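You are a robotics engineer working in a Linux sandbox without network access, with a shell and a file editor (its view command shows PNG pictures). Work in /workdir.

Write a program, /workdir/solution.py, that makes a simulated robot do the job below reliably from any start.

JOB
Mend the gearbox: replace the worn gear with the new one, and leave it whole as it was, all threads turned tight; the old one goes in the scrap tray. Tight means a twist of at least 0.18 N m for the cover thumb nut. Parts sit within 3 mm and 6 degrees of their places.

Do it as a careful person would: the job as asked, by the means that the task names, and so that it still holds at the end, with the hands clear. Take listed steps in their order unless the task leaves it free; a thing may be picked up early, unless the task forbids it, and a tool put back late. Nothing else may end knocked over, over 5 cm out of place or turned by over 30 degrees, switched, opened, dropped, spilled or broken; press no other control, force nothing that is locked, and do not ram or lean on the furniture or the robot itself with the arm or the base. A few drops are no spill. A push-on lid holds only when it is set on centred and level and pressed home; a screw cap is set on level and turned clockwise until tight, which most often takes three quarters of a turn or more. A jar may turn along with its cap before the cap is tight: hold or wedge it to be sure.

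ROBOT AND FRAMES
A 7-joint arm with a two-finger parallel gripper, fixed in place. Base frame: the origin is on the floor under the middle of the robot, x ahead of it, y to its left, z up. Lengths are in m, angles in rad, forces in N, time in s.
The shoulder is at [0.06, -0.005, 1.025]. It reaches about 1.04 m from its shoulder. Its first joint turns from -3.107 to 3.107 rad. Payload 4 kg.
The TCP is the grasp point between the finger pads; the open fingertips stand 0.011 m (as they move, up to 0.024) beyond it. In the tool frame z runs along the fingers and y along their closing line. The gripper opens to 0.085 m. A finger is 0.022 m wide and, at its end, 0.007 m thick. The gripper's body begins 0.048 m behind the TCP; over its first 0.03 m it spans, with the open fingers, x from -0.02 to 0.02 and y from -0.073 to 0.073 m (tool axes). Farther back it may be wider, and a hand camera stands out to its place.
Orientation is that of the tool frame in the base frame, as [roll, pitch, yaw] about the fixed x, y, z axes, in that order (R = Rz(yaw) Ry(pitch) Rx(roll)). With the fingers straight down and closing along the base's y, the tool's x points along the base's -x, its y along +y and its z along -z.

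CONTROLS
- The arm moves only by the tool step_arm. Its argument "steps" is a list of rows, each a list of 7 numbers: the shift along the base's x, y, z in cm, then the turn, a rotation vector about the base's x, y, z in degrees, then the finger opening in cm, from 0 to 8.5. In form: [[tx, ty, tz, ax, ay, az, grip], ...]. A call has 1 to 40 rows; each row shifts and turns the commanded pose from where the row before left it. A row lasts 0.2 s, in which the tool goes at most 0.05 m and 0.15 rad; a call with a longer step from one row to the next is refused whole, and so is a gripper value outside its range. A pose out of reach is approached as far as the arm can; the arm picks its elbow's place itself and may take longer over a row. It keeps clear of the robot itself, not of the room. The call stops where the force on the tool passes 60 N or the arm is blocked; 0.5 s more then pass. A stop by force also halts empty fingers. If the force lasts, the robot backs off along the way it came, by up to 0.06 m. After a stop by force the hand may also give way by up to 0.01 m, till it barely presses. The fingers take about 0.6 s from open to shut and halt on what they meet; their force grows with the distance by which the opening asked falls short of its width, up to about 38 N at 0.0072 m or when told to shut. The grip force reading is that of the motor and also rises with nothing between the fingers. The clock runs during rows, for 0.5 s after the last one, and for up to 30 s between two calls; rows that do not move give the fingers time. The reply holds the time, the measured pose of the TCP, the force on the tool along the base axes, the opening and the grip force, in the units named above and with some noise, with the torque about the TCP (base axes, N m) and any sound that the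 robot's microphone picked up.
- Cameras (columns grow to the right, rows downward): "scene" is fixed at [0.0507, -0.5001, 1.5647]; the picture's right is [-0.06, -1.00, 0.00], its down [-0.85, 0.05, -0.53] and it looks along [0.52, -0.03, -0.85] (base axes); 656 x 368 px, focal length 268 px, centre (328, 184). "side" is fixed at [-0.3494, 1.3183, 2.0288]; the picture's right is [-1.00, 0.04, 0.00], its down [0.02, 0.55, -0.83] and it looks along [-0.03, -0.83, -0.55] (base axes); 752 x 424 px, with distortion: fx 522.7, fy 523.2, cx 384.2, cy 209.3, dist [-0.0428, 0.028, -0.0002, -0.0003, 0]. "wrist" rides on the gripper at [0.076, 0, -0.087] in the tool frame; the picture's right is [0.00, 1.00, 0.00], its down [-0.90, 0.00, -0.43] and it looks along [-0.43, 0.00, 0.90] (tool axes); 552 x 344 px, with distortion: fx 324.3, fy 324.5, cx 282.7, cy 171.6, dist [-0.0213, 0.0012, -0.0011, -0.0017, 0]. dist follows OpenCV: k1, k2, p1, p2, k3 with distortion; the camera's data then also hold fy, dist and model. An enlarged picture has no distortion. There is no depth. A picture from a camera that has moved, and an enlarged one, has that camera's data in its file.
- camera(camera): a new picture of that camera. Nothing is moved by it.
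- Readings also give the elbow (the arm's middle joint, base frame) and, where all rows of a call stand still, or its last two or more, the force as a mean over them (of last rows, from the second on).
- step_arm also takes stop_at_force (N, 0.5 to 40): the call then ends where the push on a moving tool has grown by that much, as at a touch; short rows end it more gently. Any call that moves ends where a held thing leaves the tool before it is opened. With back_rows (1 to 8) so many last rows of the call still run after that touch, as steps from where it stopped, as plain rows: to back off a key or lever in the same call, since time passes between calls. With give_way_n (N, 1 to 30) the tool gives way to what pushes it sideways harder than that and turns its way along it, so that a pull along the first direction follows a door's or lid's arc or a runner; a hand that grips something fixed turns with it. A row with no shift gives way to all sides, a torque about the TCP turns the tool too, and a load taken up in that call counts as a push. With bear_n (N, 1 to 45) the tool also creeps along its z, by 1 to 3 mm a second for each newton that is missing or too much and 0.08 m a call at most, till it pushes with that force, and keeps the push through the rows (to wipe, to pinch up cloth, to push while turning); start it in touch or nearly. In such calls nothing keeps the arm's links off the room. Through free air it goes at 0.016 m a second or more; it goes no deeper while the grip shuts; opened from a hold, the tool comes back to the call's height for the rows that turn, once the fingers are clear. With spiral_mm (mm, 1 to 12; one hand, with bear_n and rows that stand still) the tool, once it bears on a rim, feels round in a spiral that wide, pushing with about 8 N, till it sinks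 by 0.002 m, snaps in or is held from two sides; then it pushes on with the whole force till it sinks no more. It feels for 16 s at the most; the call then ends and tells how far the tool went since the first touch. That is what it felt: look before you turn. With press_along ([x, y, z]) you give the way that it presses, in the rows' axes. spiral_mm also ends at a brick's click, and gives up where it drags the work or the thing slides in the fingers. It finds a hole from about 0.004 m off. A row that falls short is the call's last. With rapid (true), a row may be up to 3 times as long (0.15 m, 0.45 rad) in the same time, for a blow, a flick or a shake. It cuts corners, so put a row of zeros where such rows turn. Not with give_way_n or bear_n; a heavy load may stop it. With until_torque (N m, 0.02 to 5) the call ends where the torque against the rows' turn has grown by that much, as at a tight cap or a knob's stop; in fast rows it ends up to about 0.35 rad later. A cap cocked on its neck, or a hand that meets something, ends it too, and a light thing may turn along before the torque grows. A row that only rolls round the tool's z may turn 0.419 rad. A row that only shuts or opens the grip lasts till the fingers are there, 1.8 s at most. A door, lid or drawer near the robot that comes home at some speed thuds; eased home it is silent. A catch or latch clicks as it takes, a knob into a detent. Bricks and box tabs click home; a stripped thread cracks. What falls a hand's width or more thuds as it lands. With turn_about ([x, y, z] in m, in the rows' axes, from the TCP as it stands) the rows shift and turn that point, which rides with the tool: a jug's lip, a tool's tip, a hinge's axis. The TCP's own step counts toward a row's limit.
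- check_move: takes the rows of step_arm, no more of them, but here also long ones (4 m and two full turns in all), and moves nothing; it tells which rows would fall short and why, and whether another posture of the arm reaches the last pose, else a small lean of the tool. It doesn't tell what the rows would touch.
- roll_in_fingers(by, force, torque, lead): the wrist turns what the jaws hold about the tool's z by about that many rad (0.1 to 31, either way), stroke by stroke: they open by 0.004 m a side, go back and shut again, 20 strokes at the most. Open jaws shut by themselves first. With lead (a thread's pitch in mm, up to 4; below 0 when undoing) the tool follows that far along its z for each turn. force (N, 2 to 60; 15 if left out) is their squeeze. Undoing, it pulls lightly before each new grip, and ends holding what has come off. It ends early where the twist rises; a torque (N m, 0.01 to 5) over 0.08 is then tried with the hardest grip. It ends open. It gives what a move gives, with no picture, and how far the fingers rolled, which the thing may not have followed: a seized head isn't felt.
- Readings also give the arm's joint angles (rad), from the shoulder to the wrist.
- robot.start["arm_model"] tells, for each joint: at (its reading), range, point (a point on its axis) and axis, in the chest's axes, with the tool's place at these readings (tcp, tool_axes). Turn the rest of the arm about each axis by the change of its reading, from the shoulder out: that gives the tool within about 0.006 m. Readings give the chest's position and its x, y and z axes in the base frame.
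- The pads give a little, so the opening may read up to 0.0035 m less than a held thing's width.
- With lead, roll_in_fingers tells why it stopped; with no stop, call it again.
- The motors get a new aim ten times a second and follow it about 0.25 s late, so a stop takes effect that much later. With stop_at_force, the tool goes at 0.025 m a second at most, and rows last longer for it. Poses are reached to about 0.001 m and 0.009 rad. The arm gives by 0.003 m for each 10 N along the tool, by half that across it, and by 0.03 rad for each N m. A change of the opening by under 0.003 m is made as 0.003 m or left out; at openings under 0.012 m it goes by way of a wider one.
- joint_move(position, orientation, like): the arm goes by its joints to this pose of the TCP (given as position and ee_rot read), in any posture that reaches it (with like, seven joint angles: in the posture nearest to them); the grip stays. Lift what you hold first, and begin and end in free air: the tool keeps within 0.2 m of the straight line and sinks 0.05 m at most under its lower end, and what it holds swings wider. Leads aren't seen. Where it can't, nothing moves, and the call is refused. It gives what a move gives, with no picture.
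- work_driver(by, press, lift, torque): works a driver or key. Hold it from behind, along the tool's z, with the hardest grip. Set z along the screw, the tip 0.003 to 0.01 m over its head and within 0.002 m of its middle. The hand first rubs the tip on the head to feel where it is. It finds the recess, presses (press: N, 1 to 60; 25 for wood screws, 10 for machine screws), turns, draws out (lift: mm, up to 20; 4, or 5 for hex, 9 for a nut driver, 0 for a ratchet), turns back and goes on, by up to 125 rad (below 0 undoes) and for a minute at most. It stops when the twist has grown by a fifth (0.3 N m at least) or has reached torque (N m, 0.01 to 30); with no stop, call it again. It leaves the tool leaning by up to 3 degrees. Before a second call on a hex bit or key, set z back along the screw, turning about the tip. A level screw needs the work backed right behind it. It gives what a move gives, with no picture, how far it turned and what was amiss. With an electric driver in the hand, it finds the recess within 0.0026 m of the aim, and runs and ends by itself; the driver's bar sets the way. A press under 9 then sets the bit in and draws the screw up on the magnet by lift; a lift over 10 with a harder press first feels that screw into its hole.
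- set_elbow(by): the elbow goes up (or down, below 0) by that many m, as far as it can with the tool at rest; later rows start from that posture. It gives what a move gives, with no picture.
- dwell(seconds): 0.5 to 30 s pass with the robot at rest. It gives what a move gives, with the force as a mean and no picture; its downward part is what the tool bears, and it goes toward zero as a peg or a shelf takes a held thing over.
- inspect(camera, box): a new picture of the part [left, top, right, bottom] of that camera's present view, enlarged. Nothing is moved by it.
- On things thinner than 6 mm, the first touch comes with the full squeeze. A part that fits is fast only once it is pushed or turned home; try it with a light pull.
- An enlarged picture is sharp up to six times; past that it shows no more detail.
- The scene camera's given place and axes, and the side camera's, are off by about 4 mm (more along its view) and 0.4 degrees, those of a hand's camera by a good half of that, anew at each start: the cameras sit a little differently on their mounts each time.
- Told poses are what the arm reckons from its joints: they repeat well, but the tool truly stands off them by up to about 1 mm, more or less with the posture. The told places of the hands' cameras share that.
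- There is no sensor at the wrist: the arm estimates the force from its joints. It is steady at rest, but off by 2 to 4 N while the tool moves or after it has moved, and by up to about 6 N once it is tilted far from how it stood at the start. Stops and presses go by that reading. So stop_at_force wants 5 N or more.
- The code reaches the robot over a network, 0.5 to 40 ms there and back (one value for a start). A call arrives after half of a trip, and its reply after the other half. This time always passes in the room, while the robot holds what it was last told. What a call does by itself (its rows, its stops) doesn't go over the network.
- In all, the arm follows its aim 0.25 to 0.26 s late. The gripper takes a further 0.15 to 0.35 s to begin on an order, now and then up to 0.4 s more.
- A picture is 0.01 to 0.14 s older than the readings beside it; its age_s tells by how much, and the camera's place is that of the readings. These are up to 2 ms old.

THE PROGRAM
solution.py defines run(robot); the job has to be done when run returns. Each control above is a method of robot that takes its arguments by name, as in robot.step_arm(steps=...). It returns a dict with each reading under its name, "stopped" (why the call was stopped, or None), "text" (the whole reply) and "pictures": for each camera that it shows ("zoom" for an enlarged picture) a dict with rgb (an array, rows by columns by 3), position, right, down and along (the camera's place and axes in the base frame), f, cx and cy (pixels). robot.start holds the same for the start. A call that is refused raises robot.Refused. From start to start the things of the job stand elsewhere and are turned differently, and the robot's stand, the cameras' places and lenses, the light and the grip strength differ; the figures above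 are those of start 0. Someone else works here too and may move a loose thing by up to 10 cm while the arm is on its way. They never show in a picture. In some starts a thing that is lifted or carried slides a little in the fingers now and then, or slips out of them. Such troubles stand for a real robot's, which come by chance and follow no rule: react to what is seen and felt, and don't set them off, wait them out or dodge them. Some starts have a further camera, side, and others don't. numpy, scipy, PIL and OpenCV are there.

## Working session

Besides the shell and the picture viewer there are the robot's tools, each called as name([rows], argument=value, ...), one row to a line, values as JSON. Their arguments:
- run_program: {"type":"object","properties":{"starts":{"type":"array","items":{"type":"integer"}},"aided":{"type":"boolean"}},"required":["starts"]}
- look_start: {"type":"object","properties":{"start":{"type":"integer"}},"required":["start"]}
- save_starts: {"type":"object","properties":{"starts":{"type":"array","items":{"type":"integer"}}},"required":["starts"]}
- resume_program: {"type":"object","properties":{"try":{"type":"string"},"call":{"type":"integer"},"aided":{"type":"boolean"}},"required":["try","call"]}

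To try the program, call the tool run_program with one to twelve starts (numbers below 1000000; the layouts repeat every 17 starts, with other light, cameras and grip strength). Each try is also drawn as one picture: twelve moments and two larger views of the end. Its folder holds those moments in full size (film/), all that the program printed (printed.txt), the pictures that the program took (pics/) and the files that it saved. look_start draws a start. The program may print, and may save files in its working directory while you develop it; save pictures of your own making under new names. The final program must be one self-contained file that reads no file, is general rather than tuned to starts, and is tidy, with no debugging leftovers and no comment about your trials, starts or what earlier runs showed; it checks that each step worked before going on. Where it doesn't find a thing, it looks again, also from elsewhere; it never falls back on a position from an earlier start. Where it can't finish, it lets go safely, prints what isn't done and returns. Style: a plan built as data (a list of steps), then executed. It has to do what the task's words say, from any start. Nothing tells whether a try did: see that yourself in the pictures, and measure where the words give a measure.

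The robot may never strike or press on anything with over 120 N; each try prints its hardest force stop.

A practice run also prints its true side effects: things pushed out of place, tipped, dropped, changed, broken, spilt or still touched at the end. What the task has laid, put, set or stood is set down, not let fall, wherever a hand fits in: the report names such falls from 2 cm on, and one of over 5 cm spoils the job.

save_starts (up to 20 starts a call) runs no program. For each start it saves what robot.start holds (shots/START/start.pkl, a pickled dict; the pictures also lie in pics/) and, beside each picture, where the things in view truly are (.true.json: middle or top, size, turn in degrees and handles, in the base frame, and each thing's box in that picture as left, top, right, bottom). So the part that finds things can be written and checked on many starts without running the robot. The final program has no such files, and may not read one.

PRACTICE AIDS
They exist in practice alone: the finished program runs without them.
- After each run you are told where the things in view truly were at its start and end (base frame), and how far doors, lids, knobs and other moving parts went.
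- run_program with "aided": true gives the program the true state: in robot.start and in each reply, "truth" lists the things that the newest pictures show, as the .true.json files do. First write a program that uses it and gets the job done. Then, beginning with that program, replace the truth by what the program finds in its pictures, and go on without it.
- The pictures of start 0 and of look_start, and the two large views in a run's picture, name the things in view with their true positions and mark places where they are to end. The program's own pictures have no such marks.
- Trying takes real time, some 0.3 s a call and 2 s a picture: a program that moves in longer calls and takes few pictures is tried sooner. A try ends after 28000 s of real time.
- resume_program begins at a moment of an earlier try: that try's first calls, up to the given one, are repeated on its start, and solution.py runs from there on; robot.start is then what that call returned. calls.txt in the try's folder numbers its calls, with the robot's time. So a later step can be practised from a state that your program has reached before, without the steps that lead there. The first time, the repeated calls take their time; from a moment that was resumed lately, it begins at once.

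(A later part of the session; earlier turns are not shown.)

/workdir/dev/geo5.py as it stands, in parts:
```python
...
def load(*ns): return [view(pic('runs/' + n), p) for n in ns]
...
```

```bash
cd /workdir; for s in 102 107 108; do echo "== $s"; awk '/bring cap seat/{f=1} f' runs/023_start$s/trace.txt | cut -c1-230 | grep -v "place_for cap" | head -48; done
```

```text
== 102
 296  719.7 bring cap seat
 296  719.7 grasp cap seat
 296  719.7   grip_for seat [ 0.   0.  26.9] lean [ 0. -0.  0.] width 21 cost 0.0  (0.4s)
 297  725.8    step 22  [170.1 -85.1  71.2] err [ 0.1  0.1 -0.6] F [2.4, 0.3, 1.4] T 0.03 o 35.6 q7 32 
 298  725.8   see cap True [0.91] [170.3 -85.2   0. ] yaw -14.8 tilt 0.1 | est-true [0.6 0.3 0.9] dyaw 0.1 true tilt 0 (0.1s)
 299  729.2    step 10 {'stop_at_force': 8} [169.9 -85.4  28. ] err [0.1 0.4 1.1] F [3.1, 1.2, 0.5] T -0.16 o 35.6 q7 34 
 300  730.3    step 1  [170.  -85.5  28.1] err [0.  0.4 1.2] F [3.1, 1.3, 0.6] T -0.14 o 20.9 q7 34 
 300  730.3 lift 10
 301  731.3    step 2 {'stop_at_force': 12} [170.1 -85.   37.1] err [0.3 0.  0.2] F [2.5, 0.6, -1.1] T -0.29 o 20.9 q7 34 
 301  731.3   place_for seat seat [ 29.9  34.7 176.5] yaw -0.0 tilt 0.0 (0.0s)
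 302  734.4    step 13  [ 28.9  34.8 246. ] err [1.  0.4 0.4] F [1.5, -0.5, 1.0] T -0.12 o 20.9 q7 16 
 303  734.4   fit_churn True [0.84] [ 460.1 -476.7  748.6] yaw -135.04 | est-true [-0.3 -0.2  0.7] dyaw -0.0 true tilt 0 (0.2s)
 304  734.4   see_held True [0.85] cap in hand [ 0.3 -0.  27.9] lean [ 0.3  0.  -0. ] | est-true [-0.7  0.5  1. ] dyaw 0.0 true tilt 0 (0.1s)
 304  734.4 insert cap
 305  735.7    step 2 {'stop_at_force': 10} [ 30.2  34.2 241.3] err [-0.3 -0.1  0.7] F [2.4, 0.7, 0.8] T -0.13 o 20.9 q7 17 
 306  737.4    step 6 {'stop_at_force': 10} [ 29.5  34.7 214.6] err [0.6 0.1 0.2] F [1.4, 0.3, -1.2] T 0.08 o 20.9 q7 19 
 307  739.3    step 9 {'stop_at_force': 5} [ 30.3  34.5 209.3] err [-0.1 -0.4  8.9] F [3.0, 0.0, 0.5] T -0.11 o 20.9 q7 19 stopped in row 7: the force on the tool changed by as much as was asked; the commanded pos
 307  739.3   lower 10 height 4.9 (0.0s)
 308  749.4    step 2 {'bear_n': 8, 'spiral_mm': 3, 'press_along': [0, 0, -1]} [ 29.   37.7 205.6] err [ 3.2 -1.3 -3.7] F [1.1, 1.4, 2.0] T -0.14 o 20.9 q7 17 stopped in row 2: it sank and bears again, or is held from two sides; t
 308  749.4 press_cap
 309  751.5    step 8 {'bear_n': 26, 'press_along': [0, 0, -1]} [ 29.4  38.4 204.2] err [ 0.2 -0.8 -1.4] F [-1.5, 4.7, 25.0] T -0.1 o 20.9 q7 18 
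 310  752.6    step 3  [ 29.   38.2 204.5] err [  0.1   0.4 -14.7] F [-1.1, 2.0, 6.5] T -0.09 o 20.9 q7 17 
 311  753.4    step 1  [ 28.7  38.4 204.8] err [ 0.4  0.1 -3.6] F [-0.8, 1.6, 2.2] T -0.11 o 20.9 q7 17 
 312  755.5    step 8 {'bear_n': 34, 'press_along': [0, 0, -1]} [ 29.2  38.9 199.5] err [ 0.  -0.7 -5.3] F [-3.1, 5.4, 32.8] T -0.04 o 20.9 q7 18 
 313  756.8    step 4  [ 29.1  38.5 199.7] err [ -0.2   0.3 -19.5] F [0.1, 1.0, 8.4] T -0.08 o 20.9 q7 18 
 314  757.7    step 2  [ 29.   38.7 199.9] err [ 0.2  0.  -4.8] F [0.2, 0.6, 2.7] T -0.08 o 20.9 q7 17 
 315  759.8    step 8 {'bear_n': 45, 'press_along': [0, 0, -1]} [ 29.1  39.  199.4] err [ 0.1 -0.3 -0.5] F [-4.6, 7.6, 43.9] T -0.06 o 20.9 q7 18 
 316  761.6    step 6  [ 29.1  38.7 199.6] err [ -0.2   0.2 -26.1] F [-0.9, 1.2, 13.9] T -0.12 o 20.9 q7 17 
 317  762.5    step 2  [ 28.8  38.4 200. ] err [ 0.   0.4 -7.9] F [0.4, 0.7, 3.8] T -0.15 o 20.9 q7 17 
 317  762.5 press_cap TROUBLE it does not snap on
 317  762.5 back_off cap
 317  762.5 lift 32
 318  764.4    step 7 {'stop_at_force': 12} [ 28.3  38.8 230.8] err [ 0.6  0.1 -1.2] F [2.2, 0.4, -0.4] T -0.27 o 20.9 q7 15 
 318  764.4   place_for seat seat [ 29.9  34.7 176.5] yaw 0.0 tilt 0.0 (0.0s)
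 319  765.8    step 4  [ 29.8  34.9 244.3] err [ 0.5 -0.3 -1.3] F [1.9, 0.5, -0.1] T -0.11 o 20.9 q7 16 
 320  765.8   fit_churn True [0.81] [ 460.3 -476.5  748.6] yaw -135.00 | est-true [-0.6 -0.1  0.7] dyaw -0.0 true tilt 0 (0.2s)
 321  765.8   see_held True [0.61] cap in hand [-0.1 -0.  20.9] lean [ 0.5  0.  -0. ] | est-true [-0.2  2.1  2.3] dyaw 0.0 true tilt 3 (0.1s)
 321  765.8 insert cap
 322  767.0    step 2 {'stop_at_force': 10} [ 30.1  35.2 238.8] err [ 0.2 -0.6 -1.8] F [2.3, 0.0, 1.4] T -0.05 o 20.9 q7 16 
 323  769.0    step 7 {'stop_at_force': 10} [ 29.4  35.  205.9] err [ 0.6  0.  -1.6] F [3.3, 0.5, 1.0] T 0.0 o 20.9 q7 18 
 324  770.8    step 8 {'stop_at_force': 5} [ 30.1  35.2 200.2] err [ 0.3 -0.6  6.7] F [4.1, -1.3, 2.8] T -0.04 o 20.9 q7 18 stopped in row 7: the force on the tool changed by as much as was asked; the commanded pos
 324  770.8   lower 10 height 2.7 (0.0s)
 324  770.8 press_cap
 325  772.9    step 8 {'bear_n': 26, 'press_along': [0, 0, -1]} [ 30.8  36.1 199.4] err [ 0.1 -1.1 -0.8] F [2.1, 2.4, 25.9] T -0.14 o 20.9 q7 19 
 326  774.2    step 4  [ 30.7  35.6 199.7] err [ -0.3   0.4 -15.2] F [2.4, -2.4, 7.3] T -0.09 o 20.9 q7 18 
 327  775.0    step 1  [ 30.1  35.4 200.4] err [ 0.3  0.6 -3.7] F [3.7, -3.1, 1.8] T -0.11 o 20.9 q7 18 
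 328  777.1    step 8 {'bear_n': 34, 'press_along': [0, 0, -1]} [ 30.6  36.2 199.6] err [ 0.2 -0.9 -0.8] F [-0.4, 3.8, 34.1] T 0.01 o 20.9 q7 19 
 329  778.6    step 5  [ 30.7  35.7 199.8] err [ -0.4   0.2 -20.3] F [4.3, -0.4, 10.3] T -0.11 o 20.9 q7 18 
== 107
 301  754.6 bring cap seat
 301  754.6 grasp cap seat
 301  754.6   grip_for seat [-0.  -2.3 26.7] lean [ 7.5 -0.   0. ] width 21 cost 0.0  (0.3s)
 302  761.9    step 26  [-181.9   26.2   72.2] err [ 0.1 -0.4  0.5] F [-1.2, -0.5, -0.9] T -0.03 o 35.2 q7 0 
 303  761.9   see cap True [0.77] [-182.1   28.4    0.1] yaw 1.1 tilt 0.1 | est-true [0.5 0.2 0.4] dyaw 0.0 true tilt 0 (0.1s)
 304  764.5    step 10 {'stop_at_force': 8} [-181.9   26.4   26.3] err [ 0.2 -0.4 -0.5] F [-1.9, -2.0, 1.0] T 0.06 o 35.2 q7 0 
 305  765.8    step 1  [-182.2   26.5   27.8] err [ 0.5 -0.2  1. ] F [-0.7, -1.5, 1.1] T 0.01 o 20.8 q7 0 
 305  765.8 lift 10
 306  767.5    step 2 {'stop_at_force': 12} [-181.9   26.7   36.5] err [ 0.4 -0.5 -0.3] F [-3.7, -2.5, 0.5] T 0.0 o 20.8 q7 0 
 306  767.5   place_for seat seat [ 29.1  36.  176.5] yaw 0.0 tilt 0.0 (0.0s)
 307  771.6    step 14  [ 28.   34.3 244.6] err [ 0.9  0.7 -0.2] F [-2.1, 0.1, -0.2] T 0.07 o 20.8 q7 10 
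 308  771.6   fit_churn True [0.76] [ 530.1 -476.6  748. ] yaw -136.07 | est-true [-0.4 -0.2  0.1] dyaw -1.1 true tilt 0 (0.2s)
 309  771.6   see_held True [0.74] cap in hand [-1.8 -0.1 27.7] lean [ 7.6  0.  -0. ] | est-true [-0.9  0.3  0.2] dyaw -0.3 true tilt 0 (0.1s)
 309  771.6 insert cap
 310  773.5    step 2 {'stop_at_force': 10} [ 29.   34.4 239.8] err [ 0.3 -0.2 -0. ] F [-3.1, -3.0, -1.9] T 0.15 o 20.8 q7 11 
 311  775.2    step 6 {'stop_at_force': 10} [ 28.7  34.6 213.6] err [ 0.7 -0.1 -0.6] F [-0.5, -1.9, 0.4] T 0.02 o 20.8 q7 13 
 312  777.0    step 8 {'stop_at_force': 5} [ 29.2  34.1 209.4] err [ 0.  -0.1  9.2] F [-1.4, -1.1, 0.2] T 0.11 o 20.8 q7 14 stopped in row 7: the force on the tool changed by as much as was asked; the commanded pos
 312  777.0   lower 10 height 5.2 (0.0s)
 313  779.6    step 2 {'bear_n': 8, 'spiral_mm': 3, 'press_along': [0, 0, -1]} [ 29.5  34.6 204.1] err [ 0.1 -0.5 -5.3] F [-3.3, -1.4, 0.6] T 0.13 o 20.8 q7 14 stopped in row 2: it sank and bears again, or is held from two sides; 
 313  779.6 press_cap
 314  781.7    step 8 {'bear_n': 26, 'press_along': [0, 0, -1]} [ 29.2  35.2 203.3] err [ 0.6 -0.3 -0.8] F [-6.5, 2.8, 24.9] T 0.13 o 20.8 q7 14 
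 315  782.8    step 3  [ 29.1  35.5 203.3] err [  0.3  -0.1 -14.9] F [-1.3, -1.0, 7.1] T 0.12 o 20.8 q7 14 
 316  783.5    step 1  [ 29.   35.5 203.4] err [ 0.1  0.  -4.2] F [-0.8, -1.6, 2.4] T 0.11 o 20.8 q7 14 
 317  785.6    step 8 {'bear_n': 34, 'press_along': [0, 0, -1]} [ 28.9  36.  200.7] err [ 0.4 -0.2 -2.7] F [-4.7, 3.0, 33.1] T 0.1 o 20.8 q7 15 
 318  786.9    step 4  [ 28.7  36.  200.9] err [  0.1   0.1 -19.7] F [-2.0, -0.1, 10.8] T 0.08 o 20.8 q7 14 
 319  787.8    step 2  [ 28.8  35.6 200.9] err [-0.3  0.2 -6.5] F [-1.8, -0.7, 4.0] T 0.09 o 20.8 q7 14 
 320  789.9    step 8 {'bear_n': 45, 'press_along': [0, 0, -1]} [ 28.5  35.7 200.5] err [ 0.3  0.1 -0.4] F [-7.4, 5.2, 43.7] T 0.12 o 21.1 q7 15 
 321  791.6    step 6  [ 28.2  36.  200.5] err [  0.4   0.  -26.2] F [-3.9, 0.4, 14.4] T 0.08 o 21.1 q7 14 
 322  792.5    step 2  [ 28.5  35.7 200.7] err [-0.4  0.  -8.4] F [-2.6, -1.5, 4.1] T 0.16 o 20.8 q7 13 
 323  793.2    step 1  [ 28.6  35.5 200.6] err [-0.2  0.1 -2.6] F [-2.1, -1.9, 2.0] T 0.16 o 20.8 q7 13 
 323  793.2 press_cap TROUBLE it does not snap on
 323  793.2 back_off cap
 323  793.2 lift 32
 324  795.1    step 7 {'stop_at_force': 12} [ 29.9  34.8 229.7] err [-1.5 -0.4 -2.9] F [-1.1, -1.2, -1.9] T 0.02 o 20.8 q7 11  pop
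 324  795.1   place_for seat seat [ 29.1  36.  176.5] yaw -0.0 tilt 0.0 (0.0s)
 325  796.5    step 4  [ 29.9  33.  242.1] err [-1.3  0.2 -2.7] F [0.7, -0.4, 0.1] T -0.05 o 20.8 q7 11 
 326  797.2    step 1  [ 28.7  34.2 244.5] err [ 0.4  0.2 -0.3] F [-2.3, -1.1, -1.0] T 0.03 o 20.8 q7 10 
 327  797.2   fit_churn True [0.77] [ 530.1 -476.8  748. ] yaw -136.02 | est-true [-0.2 -0.1  0.1] dyaw -1.0 true tilt 0 (0.2s)
 328  797.2   see_held True [0.69] cap in hand [-1.7 -0.1 23.4] lean [ 7.8  0.  -0. ] | est-true [-0.8  0.9  1.4] dyaw -0.3 true tilt 1 (0.1s)
 328  797.2 insert cap
 329  798.5    step 2 {'stop_at_force': 10} [ 29.   34.5 239.4] err [ 0.2  0.2 -0.4] F [-2.6, -2.3, -0.4] T 0.06 o 20.8 q7 10 
 330  800.2    step 6 {'stop_at_force': 10} [ 28.7  34.7 209.6] err [ 0.5  0.2 -0.3] F [-2.5, -1.5, 1.1] T -0.01 o 20.8 q7 12 
 331  802.8    step 8 {'stop_at_force': 5} [ 29.6  34.8 201.7] err [ 0.  -0.5  5.8] F [-1.2, -1.1, 0.8] T -0.02 o 20.8 q7 13 stopped in row 8: the force on the tool changed by as much as was asked; the commanded pos
 331  802.8   lower 10 height 1.8 (0.0s)
 331  802.8 press_cap
 332  804.9    step 8 {'bear_n': 26, 'press_along': [0, 0, -1]} [ 28.8  35.5 200.5] err [ 1.   0.1 -1.2] F [-4.0, 1.6, 25.8] T -0.04 o 20.8 q7 14 
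 333  806.2    step 4  [ 28.7  35.  200.5] err [ -0.2   0.4 -15.5] F [-1.3, -0.9, 8.5] T -0.05 o 20.8 q7 14 
 334  807.1    step 2  [ 29.5  34.6 200.5] err [-0.9 -0.3 -5.1] F [-1.9, -0.6, 3.6] T 0.01 o 20.8 q7 13 
== 108
 339  792.1 bring cap seat
 339  792.1 grasp cap seat
 339  792.1   grip_for seat [ 0.   0.  26.9] lean [ 0. -0.  0.] width 21 cost 0.0  (0.4s)
 340  799.2    step 28  [-179.3  -34.6   71.4] err [-1.  -0.2 -0.5] F [-0.2, -0.4, -0.2] T 0.05 o 35.6 q7 20 
 341  799.2   see cap True [0.79] [-180.2  -34.3    0.1] yaw 15.5 tilt 0.1 | est-true [0.5 0.5 1.1] dyaw -0.1 true tilt 0 (0.1s)
 342  801.5    step 9 {'stop_at_force': 8} [-179.4  -34.8   26.7] err [-0.9 -0.2 -0.2] F [0.5, -0.3, -0.1] T 0.08 o 35.6 q7 22 
 343  802.7    step 1  [-179.4  -34.8   26.8] err [-0.9 -0.2 -0.1] F [0.4, -0.3, 0.0] T 0.09 o 20.8 q7 22 
 343  802.7 lift 10
 344  803.6    step 2 {'stop_at_force': 12} [-179.2  -34.6   37.1] err [-0.9 -0.4  0.2] F [-0.8, -0.4, -1.4] T -0.02 o 20.8 q7 21 
 344  803.6   place_for seat seat [ 31.4  34.5 176.5] yaw -0.0 tilt 0.0 (0.0s)
 345  807.7    step 14  [ 31.2  34.1 246.1] err [ 0.3 -0.1  0.1] F [-0.1, 0.1, -1.9] T -0.05 o 20.8 q7 20 
 346  807.7   fit_churn True [0.81] [ 423.8 -441.1  748.7] yaw -135.82 | est-true [ 0.2 -0.1  0.8] dyaw 0.2 true tilt 0 (0.2s)
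 347  807.7   see_held True [0.84] cap in hand [ 0.7  0.  26.9] lean [ 0.2 -0.   0. ] | est-true [-0.   0.1  1.2] dyaw 0.4 true tilt 0 (0.1s)
 347  807.7 insert cap
 348  809.6    step 2 {'stop_at_force': 10} [ 32.5  33.6 240.9] err [-0.9 -0.7 -0.1] F [-0.3, -1.4, -0.8] T 0.03 o 20.8 q7 20 
 349  811.4    step 6 {'stop_at_force': 10} [ 31.5  33.7 213.3] err [-0.1 -0.1 -0.1] F [1.1, 0.3, -0.9] T 0.05 o 20.8 q7 21 
 350  813.2    step 8 {'stop_at_force': 5} [ 30.5  33.7 206.5] err [0.6 0.6 7.1] F [1.8, 0.5, -3.5] T 0.01 o 20.8 q7 21 stopped in row 7: the force on the tool changed by as much as was asked; the commanded pos snap
 350  813.2   lower 10 height 3.1 (0.0s)
 350  813.2 press_cap
 351  815.4    step 8 {'bear_n': 26, 'press_along': [0, 0, -1]} [ 30.6  35.3 199.5] err [ 1.1 -1.2 -7. ] F [1.4, 4.5, 23.3] T 0.06 o 20.8 q7 22 
 352  816.5    step 3  [ 30.6  34.7 199.5] err [ -0.4   0.4 -14. ] F [4.8, 0.9, 4.3] T 0.0 o 20.8 q7 22 
 353  817.2    step 1  [ 30.7  35.  199.5] err [ 0.1 -0.2 -2.6] F [4.8, 0.9, 0.8] T 0.0 o 20.8 q7 22 
 354  819.3    step 8 {'bear_n': 34, 'press_along': [0, 0, -1]} [ 30.6  35.5 199.3] err [ 0.4 -0.3 -0.2] F [1.5, 6.8, 34.3] T 0.01 o 20.8 q7 22 
 355  820.8    step 5  [ 30.7  35.  199.3] err [ -0.4   0.2 -20.6] F [2.5, 0.9, 5.7] T 0.07 o 20.8 q7 21 
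 356  821.5    step 1  [ 30.8  35.2 199.4] err [ 0.1 -0.2 -3.3] F [2.5, 0.9, 1.5] T 0.05 o 20.8 q7 21 
 357  823.6    step 8 {'bear_n': 45, 'press_along': [0, 0, -1]} [ 30.7  35.7 199.2] err [ 0.4 -0.3 -0.2] F [-1.2, 10.1, 45.5] T 0.07 o 20.8 q7 22 
 358  825.3    step 6  [ 30.5  35.4 199.2] err [ -0.1   0.4 -27.3] F [3.6, 0.5, 9.1] T 0.07 o 20.8 q7 21 
 359  826.2    step 2  [ 30.5  35.1 199.2] err [-0.2  0.2 -5.5] F [3.2, 0.9, 0.3] T 0.05 o 20.8 q7 21 
 359  826.2 press_cap TROUBLE it does not snap on
 359  826.2 back_off cap
 359  826.2 lift 32
 360  828.2    step 7 {'stop_at_force': 12} [ 31.8  34.3 215.4] err [ -1.5  -0.3 -15.8] F [1.3, 0.2, -2.8] T 0.07 o 20.8 q7 20 stopped in row 7: the force on the tool changed by as much as was asked; the commanded pos
 360  828.2 lift TROUBLE it does not come free
 361  830.5    step 6  [ 31.5  33.4 261.8] err [-0.4  0.8  1.4] F [0.5, -0.8, -2.2] T 0.07 o 28.8 q7 19 
 361  830.5 grasp cap seat
 361  830.5 find cap
 362  831.8    step 4  [ 32.   35.  301.3] err [-0.2 -0.1  1.3] F [-2.2, 1.4, -0.8] T 0.09 o 28.8 q7 17 
 363  831.8   fit_churn True [0.78] [ 422.2 -441.5  748.7] yaw -136.33 | est-true [ 0.2 -0.9  0.8] dyaw 0.7 true tilt 0 (0.3s)
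 364  831.8   identify cap 0.6 True [0.68, 0.76, 0.74, 0.85, 0.85, 0.49, 0.61, 0.83] like [0.12, 0.86, 0.12, 0.86] [ 29.3  35.4 176.5] yaw 0.0 tilt 0.0 | est-true [-0.1  0.6  1.5] dyaw -0.3 true tilt 1 (0.6s)
 364  831.8   search cap 0.6 True [] (2.4s)
 364  831.8   grip_for seat [ 0.   0.  26.9] lean [ 0. -0.  0.] width 21 cost 0.0  (0.3s)
 365  837.4    step 6  [ 29.7  34.1 249.4] err [-1.1  0.7  1. ] F [0.5, -0.2, -0.9] T 0.05 o 34.8 q7 19 
 366  837.4   fit_churn True [0.77] [ 422.3 -441.4  748.7] yaw -136.69 | est-true [ 0.2 -0.9  0.8] dyaw 0.3 true tilt 0 (0.2s)
 367  837.4   see cap True [0.82] [ 29.4  35.4 176.5] yaw 0.0 tilt 0.4 | est-true [0.1 0.4 1.5] dyaw 0.3 true tilt 1 (0.1s)
 368  840.5    step 11 {'stop_at_force': 8} [ 29.2  34.9 203.7] err [-0.3  0.5  0.3] F [0.6, 0.0, -0.7] T 0.16 o 34.8 q7 20 
 369  841.6    step 1  [ 29.3  34.9 204.1] err [-0.4  0.4  0.7] F [-0.3, -0.1, 0.3] T 0.11 o 20.8 q7 20 
 369  841.6 lift 28 40
 370  843.4    step 6 {'stop_at_force': 40} [ 29.5  34.8 234.2] err [-0.6  0.4  2.8] F [-0.5, 0.9, 0.0] T 0.13 o 20.8 q7 19  pop
```

```bash
cd /workdir; python - <<'E'
import pickle,glob,numpy as np
for run in sorted(glob.glob('runs/02[0-3]_start*')):
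    try: start,log=pickle.load(open(run+'/log.pkl','rb'))
    except Exception as e: continue
    out=[]
    for i,(n,kw,r) in enumerate(log):
        if isinstance(r,dict) and n=='step_arm' and (r.get('heard') and any(w in str(r['heard']) for w in ('snap','pop','click')) or kw.get('bear_n',0)>10):
            o={k:v for k,v in kw.items() if k!='steps'}
            out.append(f"{i}:{'B%d'%o['bear_n'] if 'bear_n' in o else 'S%s'%o.get('stop_at_force')}{'sp' if 'spiral_mm' in o else ''} z{r['position'][2]*1000-748:.1f} F{r['contact_force'][2]:.0f} {r.get('heard') or ''}")
    print(run[5:], ' | '.join(out)[:420])
E
```

```text
020_start0 26:S40 z232.4 F3 pop
020_start10 25:S40 z232.6 F-0 pop
020_start14 26:S40 z231.2 F-0 pop
020_start16 27:S40 z230.8 F3 pop
020_start5 28:S40 z232.1 F-1 pop
020_start7 26:S40 z230.9 F-0 pop
021_start0 26:S40 z232.0 F3 pop | 316:B26 z203.6 F26 snap
021_start1 26:S40 z231.6 F-1 pop
021_start10 26:S40 z232.6 F-1 pop
021_start14 26:S40 z231.1 F-0 pop
021_start16 27:S40 z231.9 F0 pop
021_start2 25:S40 z231.7 F-0 pop
021_start3 25:S40 z231.9 F-1 pop
021_start4 26:S40 z231.9 F1 pop
021_start5 26:S40 z230.8 F0 pop
021_start6 25:S40 z232.4 F0 pop | 324:B26 z204.1 F25 snap
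021_start7 26:S40 z230.9 F-1 pop
021_start9 26:S40 z232.9 F0 pop
022_start11 26:S40 z231.8 F-1 pop | 312:B8sp z205.0 F-0 snap | 313:B26 z202.3 F22  | 315:B34 z202.1 F30  | 317:B45 z202.7 F41  | 319:S12 z207.3 F2 pop
022_start12 26:S40 z230.7 F-1 pop
022_start13 25:S40 z230.9 F0 pop | 310:B26 z201.7 F25 snap
022_start15 26:S40 z232.2 F-0 pop | 306:B26 z201.1 F24 snap
022_start18 26:S40 z232.4 F-2 pop | 305:B26 z203.0 F24 snap
022_start19 26:S40 z231.4 F-2 pop | 371:B26 z203.4 F24 snap
022_start20 25:S40 z231.6 F1 pop | 305:B26 z201.7 F25 snap
022_start21 25:S40 z232.1 F2 pop | 310:B26 z203.9 F25 snap
022_start22 26:S40 z231.6 F2 pop
022_start24 26:S40 z232.4 F-1 pop | 334:B26 z204.8 F26 snap
022_start26 26:S40 z232.7 F-1 pop
022_start8 26:S40 z231.9 F0 pop | 309:B26 z202.9 F26 snap
023_start100 26:S40 z232.6 F0 pop | 339:B26 z203.4 F25 snap
023_start101 27:S40 z232.8 F-0 pop | 320:B26 z204.3 F26 snap
023_start102 26:S40 z232.1 F-1 pop | 308:B26 z204.8 F25  | 311:B34 z200.1 F33  | 314:B45 z200.0 F44  | 324:B26 z200.0 F26  | 327:B34 z200.2 F34  | 330:B45 z200.1 F45 
023_start103 27:S40 z232.5 F4 pop | 306:B26 z202.8 F26 snap
023_start104 26:S40 z231.9 F0 pop | 305:B26 z202.4 F24 snap
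023_start105 27:S40 z232.0 F-2 pop
023_start106 26:S40 z231.4 F-0 pop | 375:B26 z203.1 F26 snap
023_start107 26:S40 z231.5 F-1 pop | 312:B8sp z204.1 F1 snap | 313:B26 z203.3 F25  | 316:B34 z200.7 F33  | 319:B45 z200.5 F44  | 323:S12 z229.7 F-2 pop | 331:B26 z200.5 F26  | 334:B34 z200.3 F34  | 337:B45 z200.7 F3 snap
023_start108 26:S40 z232.3 F-0 pop | 349:S5 z207.2 F-4 snap | 350:B26 z200.2 F23  | 353:B34 z200.0 F34  | 356:B45 z199.9 F46  | 369:S40 z234.9 F0 pop | 376:B26 z202.1 F24 snap
023_start109 26:S40 z231.2 F-0 pop | 307:B26 z204.4 F26 snap
023_start110 25:S40 z232.8 F-2 pop | 314:B26 z201.0 F24  | 317:B34 z200.1 F34  | 320:B45 z199.9 F44  | 330:B26 z200.0 F25  | 332:B34 z200.0 F34  | 335:B45 z199.9 F44  | 356:B26 z200.5 F24  | 359:B34 z200.3 F35  | 362:B45 z200.0 F45 snap | 363:SNone z200.8 F5 pop
023_start111 26:S40 z232.3 F0 pop | 309:B8sp z203.4 F1 snap | 310:B26 z202.7 F25  | 313:B34 z200.0 F33  | 316:B45 z199.7 F44  | 371:SNone z242.6 F2 pop | 377:B26 z203.1 F27 snap
```

```bash
cd /workdir; for d in runs/022_start* runs/023_start*; do h=$(awk '/bring cap seat/{f=1} f' $d/trace.txt | grep -m1 -A3 "lower 10 height" | cut -c12-150 | sed 's/err \[[^]]*\]//; s/press_along.: \[0, 0, -1\]//' | tr -s ' ' | tr '\n' '|' | cut -c1-260); s=$(awk '/bring cap seat/{f=1} f' $d/trace.txt | grep -m1 see_held | sed 's/.*est-true//' | cut -c1-20);  p=$(awk '/bring cap seat/{f=1} f' $d/trace.txt | grep -m1 place_for | sed 's/.*seat seat//' | cut -c1-22); echo "${d:5} $p $s $h"; done; for s in 110; do echo "== $s"; awk '/bring cap seat/{f=1} f' runs/023_start$s/trace.txt | cut -c1-200 | grep -v "place_for cap" | sed -n 9,24p; done
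```

```text
022_start11  [ 30.6  33.9 176.5] y  [-0.  -0.1 -0.3] dy  lower 10 height 6.4 (0.0s)| step 2 {'bear_n': 8, 'spiral_mm': 3, '} [ 25.1 32.2 205.1] F [-0.7, 0.9, -0.4] T -0.05 o | press_cap| step 8 {'bear_n': 26} [ 28. 35.2 202.4] F [-5.5, 9.5, 21.9] T 0.07 o 20.4 q7 146 |
022_start12   
022_start13  [ 29.8  34.7 176.5] y  [0.6 0.1 0. ] dyaw   lower 10 height 1.0 (0.0s)| press_cap| step 8 {'bear_n': 26} [ 30.2 35.1 202.3] F [-0.4, 5.4, 25.3] T 0.16 o 20.8 q7 30 snap| step 2 [ 30.3 35.3 202.3] F [0.5, 2.6, 15.5] T 0.15 o 20.8 q7 30 |
022_start15  [ 31.   35.  176.5] y  [-1.2  0.3  0.8] dy  lower 10 height 7.2 (0.0s)| step 2 {'bear_n': 8, 'spiral_mm': 3, '} [ 29.8 33.4 204.2] F [0.5, -0.3, 1.0] T 0.23 o 20| press_cap| step 8 {'bear_n': 26} [ 30.1 35. 201.2] F [-3.9, 3.2, 23.6] T 0.21 o 20.9 q7 26 snap|
022_start18  [ 29.2  34.8 176.5] y  [0.9 0.5 0.8] dyaw   lower 10 height 0.9 (0.0s)| press_cap| step 8 {'bear_n': 26} [ 29.3 34.9 202.5] F [-2.5, 2.3, 24.4] T 0.02 o 20.8 q7 18 snap| step 2 [ 29.2 34.8 202.5] F [-1.6, -0.5, 15.2] T 0.01 o 20.8 q7 18 |
022_start19  [ 29.6  34.6 176.5] y  [-0.1  0.2 -0.3] dy  lower 10 height 1.3 (0.0s)| press_cap| step 8 {'bear_n': 26} [ 30.2 36.3 203.7] F [-1.8, 1.9, 24.4] T 0.02 o 20.7 q7 -19 snap| step 2 [ 30.2 36.1 203.6] F [-1.8, 0.0, 15.6] T 0.03 o 20.7 q7 -19 |
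022_start20  [ 29.9  34.7 176.5] y  [-0.7  0.4 -0.3] dy  lower 10 height 1.4 (0.0s)| press_cap| step 8 {'bear_n': 26} [ 29.8 35.9 201.7] F [0.4, 2.4, 24.9] T 0.16 o 20.8 q7 29 snap| step 2 [ 29.8 35.9 201.6] F [0.0, 0.9, 14.4] T 0.02 o 20.8 q7 29 |
022_start21  [ 28.9  35.4 176.5] y  [-0.5  0.2  0.4] dy  lower 10 height 4.6 (0.0s)| step 2 {'bear_n': 8, 'spiral_mm': 3, '} [ 30.5 36.4 204.6] F [0.6, 2.9, 10.7] T -0.06 o 2| press_cap| step 8 {'bear_n': 26} [ 30.4 36.6 203.6] F [-0.4, 5.2, 25.0] T 0.0 o 20.7 q7 25 snap|
022_start22   
022_start24  [ 29.1  34.6 176.5] y  [-1.7  1.3  1.1] dy  lower 10 height 1.2 (0.0s)| press_cap| step 8 {'bear_n': 26} [ 29.6 35.3 204.2] F [0.5, 0.0, 26.5] T -0.09 o 20.8 q7 13 snap| step 2 [ 29.8 35.3 204.2] F [1.4, -0.6, 14.9] T -0.04 o 20.8 q7 13 |
022_start26   
022_start8  [ 31.1  34.2 176.5] y  [-0.4  0.9 -0.2] dy  lower 10 height 0.1 (0.0s)| press_cap| step 8 {'bear_n': 26} [ 31. 35.3 202.1] F [2.8, 2.3, 25.5] T -0.08 o 20.8 q7 -8 snap| step 2 [ 31.2 35.3 202.1] F [3.0, -0.6, 13.5] T -0.08 o 20.8 q7 -8 |
023_start100  [ 28.9  34.7 176.5] y  [0.2 0.3 0.8] dyaw   lower 10 height 1.2 (0.0s)| press_cap| step 8 {'bear_n': 26, '} [ 29.4 36. 202.5] F [-1.3, 3.0, 24.9] T 0.04 o 20.7 q7 24 snap| step 3 [ 29.1 36.2 202.6] F [0.3, -0.7, 6.1] T 0.03 o 20.7 q7 23 |
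023_start101  [ 29.1  34.6 176.5] y  [-0.2  0.5  1.6] dy  lower 10 height 1.3 (0.0s)| press_cap| step 8 {'bear_n': 26, '} [ 30.1 35.6 203.1] F [-2.5, 1.9, 25.9] T 0.11 o 20.9 q7 15 snap| step 4 [ 30.1 35.5 203.1] F [-0.3, 0.6, 6.8] T 0.02 o 20.9 q7 15 |
023_start102  [ 29.9  34.7 176.5] y  [-0.7  0.5  1. ] dy  lower 10 height 4.9 (0.0s)| step 2 {'bear_n': 8, 'spiral_mm': 3, '} [ 29. 37.7 205.6] F [1.1, 1.4, 2.0] T -0.14 o 20| press_cap| step 8 {'bear_n': 26, '} [ 29.4 38.4 204.2] F [-1.5, 4.7, 25.0] T -0.1 o 20.9 q7 18 |
023_start103  [ 29.1  35.8 176.5] y  [-0.4  0.9  0.5] dy  lower 10 height 1.5 (0.0s)| press_cap| step 8 {'bear_n': 26, '} [ 29.3 35.4 202.7] F [-1.5, 3.9, 25.7] T -0.01 o 20.7 q7 17 sna| step 4 [ 29.3 36.3 202.7] F [1.3, 0.5, 4.9] T -0.1 o 20.7 q7 16 |
023_start104  [ 29.5  34.6 176.5] y  [ 0.2 -0.7  0.4] dy  lower 10 height 0.9 (0.0s)| press_cap| step 8 {'bear_n': 26, '} [ 29.7 36.4 202.5] F [-2.8, 3.5, 23.5] T 0.07 o 20.7 q7 23 snap| step 3 [ 29.8 36.5 202.4] F [-1.8, 0.6, 7.5] T 0.09 o 20.7 q7 23 |
023_start105   
023_start106  [ 29.6  34.8 176.5] y  [ 1.   0.4 -0.2] dy  lower 10 height 1.0 (0.0s)| press_cap| step 8 {'bear_n': 26, '} [ 30.3 35.3 203.5] F [-5.7, 3.8, 25.5] T 0.06 o 20.8 q7 28 snap| step 4 [ 29.9 35.2 203.5] F [-2.2, -1.1, 3.4] T 0.02 o 20.8 q7 28 |
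023_start107  [ 29.1  36.  176.5] y  [-0.9  0.3  0.2] dy  lower 10 height 5.2 (0.0s)| step 2 {'bear_n': 8, 'spiral_mm': 3, '} [ 29.5 34.6 204.1] F [-3.3, -1.4, 0.6] T 0.13 o 2| press_cap| step 8 {'bear_n': 26, '} [ 29.2 35.2 203.3] F [-6.5, 2.8, 24.9] T 0.13 o 20.8 q7 14 |
023_start108  [ 31.4  34.5 176.5] y  [-0.   0.1  1.2] dy  lower 10 height 3.1 (0.0s)| press_cap| step 8 {'bear_n': 26, '} [ 30.6 35.3 199.5] F [1.4, 4.5, 23.3] T 0.06 o 20.8 q7 22 | step 3 [ 30.6 34.7 199.5] F [4.8, 0.9, 4.3] T 0.0 o 20.8 q7 22 |
023_start109  [ 30.   34.6 176.5] y  [0.8 0.2 0.3] dyaw   lower 10 height 1.1 (0.0s)| press_cap| step 8 {'bear_n': 26, '} [ 29.8 36. 203.8] F [-3.6, 3.0, 26.4] T -0.45 o 20.8 q7 9 snap| step 4 [ 29.8 36.1 203.8] F [-0.5, 0.4, 6.3] T -0.4 o 20.8 q7 9 |
023_start110  [ 30.3  34.9 176.5] y  [ 0.1 -0.2  0.9] dy  lower 10 height 1.0 (0.0s)| press_cap| step 8 {'bear_n': 26, '} [ 30.3 36.9 200.3] F [-0.8, 1.3, 24.5] T 0.02 o 20.8 q7 26 | step 3 [ 30.3 35.9 200.7] F [1.2, -0.8, 4.2] T 0.05 o 20.8 q7 25 |
023_start111  [ 30.   34.6 176.5] y  [0.6 0.5 0.1] dyaw   lower 10 height 5.4 (0.0s)| step 2 {'bear_n': 8, 'spiral_mm': 3, '} [ 30. 35.3 203.4] F [-0.5, -0.2, 1.4] T 0.11 o 2| press_cap| step 8 {'bear_n': 26, '} [ 29.8 35.5 202.7] F [-3.1, 2.8, 25.4] T 0.12 o 20.6 q7 18 |
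== 110
 308  753.1    step 2 {'stop_at_force': 12} [-169.5  -64.9   37. ] err [-0.6 -0.1 -0.2] F [-0.3, -0.2, -1.5] T -0.21 o 20.8 q7 23 
 308  753.1   place_for seat seat [ 30.3  34.9 176.5] yaw 0.0 tilt 0.0 (0.0s)
 309  756.5    step 14  [ 31.1  34.5 241.9] err [-1.  -0.1 -0.6] F [-1.1, -0.7, -2.0] T 0.03 o 20.8 q7 25 
 310  756.5   fit_churn True [0.85] [ 353.4 -440.6  748.7] yaw -135.10 | est-true [ 0.2 -0.8  0.8] dyaw -0.1 true tilt 0 (0.2s)
 311  756.5   see_held True [0.83] cap in hand [-0.2  0.  27. ] lean [ 0.3  0.  -0. ] | est-true [ 0.1 -0.2  0.9] dyaw -0.2 true tilt 0 (0.1s)
 311  756.5 insert cap
 312  757.8    step 2 {'stop_at_force': 10} [ 30.7  34.5 237.7] err [-0.6  0.1  0.2] F [1.6, -0.6, -1.0] T 0.05 o 20.8 q7 25 
 313  759.4    step 5 {'stop_at_force': 10} [ 30.8  34.9 213. ] err [-0.4 -0.2 -0.6] F [1.4, -0.4, -1.4] T -0.03 o 20.8 q7 26 
 314  761.3    step 8 {'stop_at_force': 5} [ 30.   35.  204.6] err [0.2 0.2 5. ] F [0.8, 0.0, 0.3] T -0.05 o 20.8 q7 25 stopped in row 7: the force on the tool changed by as much as was asked; the com
 314  761.3   lower 10 height 1.0 (0.0s)
 314  761.3 press_cap
 315  763.5    step 8 {'bear_n': 26, 'press_along': [0, 0, -1]} [ 30.3  36.9 200.3] err [ 1.2 -1.5 -4.3] F [-0.8, 1.3, 24.5] T 0.02 o 20.8 q7 26 
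 316  764.6    step 3  [ 30.3  35.9 200.7] err [ -0.8   0.7 -14.3] F [1.2, -0.8, 4.2] T 0.05 o 20.8 q7 25 
 317  765.4    step 1  [ 29.6  35.3 200.9] err [ 0.1  0.9 -2.3] F [0.1, -1.7, 1.0] T 0.03 o 20.8 q7 25 
 318  767.5    step 8 {'bear_n': 34, 'press_along': [0, 0, -1]} [ 30.6  37.4 199.4] err [ 0.8 -2.2 -1.5] F [-2.6, 4.2, 33.8] T 0.01 o 20.8 q7 26 
 319  769.0    step 5  [ 30.3  36.1 199.6] err [ -0.7   1.2 -20.1] F [0.3, -1.7, 5.9] T 0.01 o 20.8 q7 25 
```

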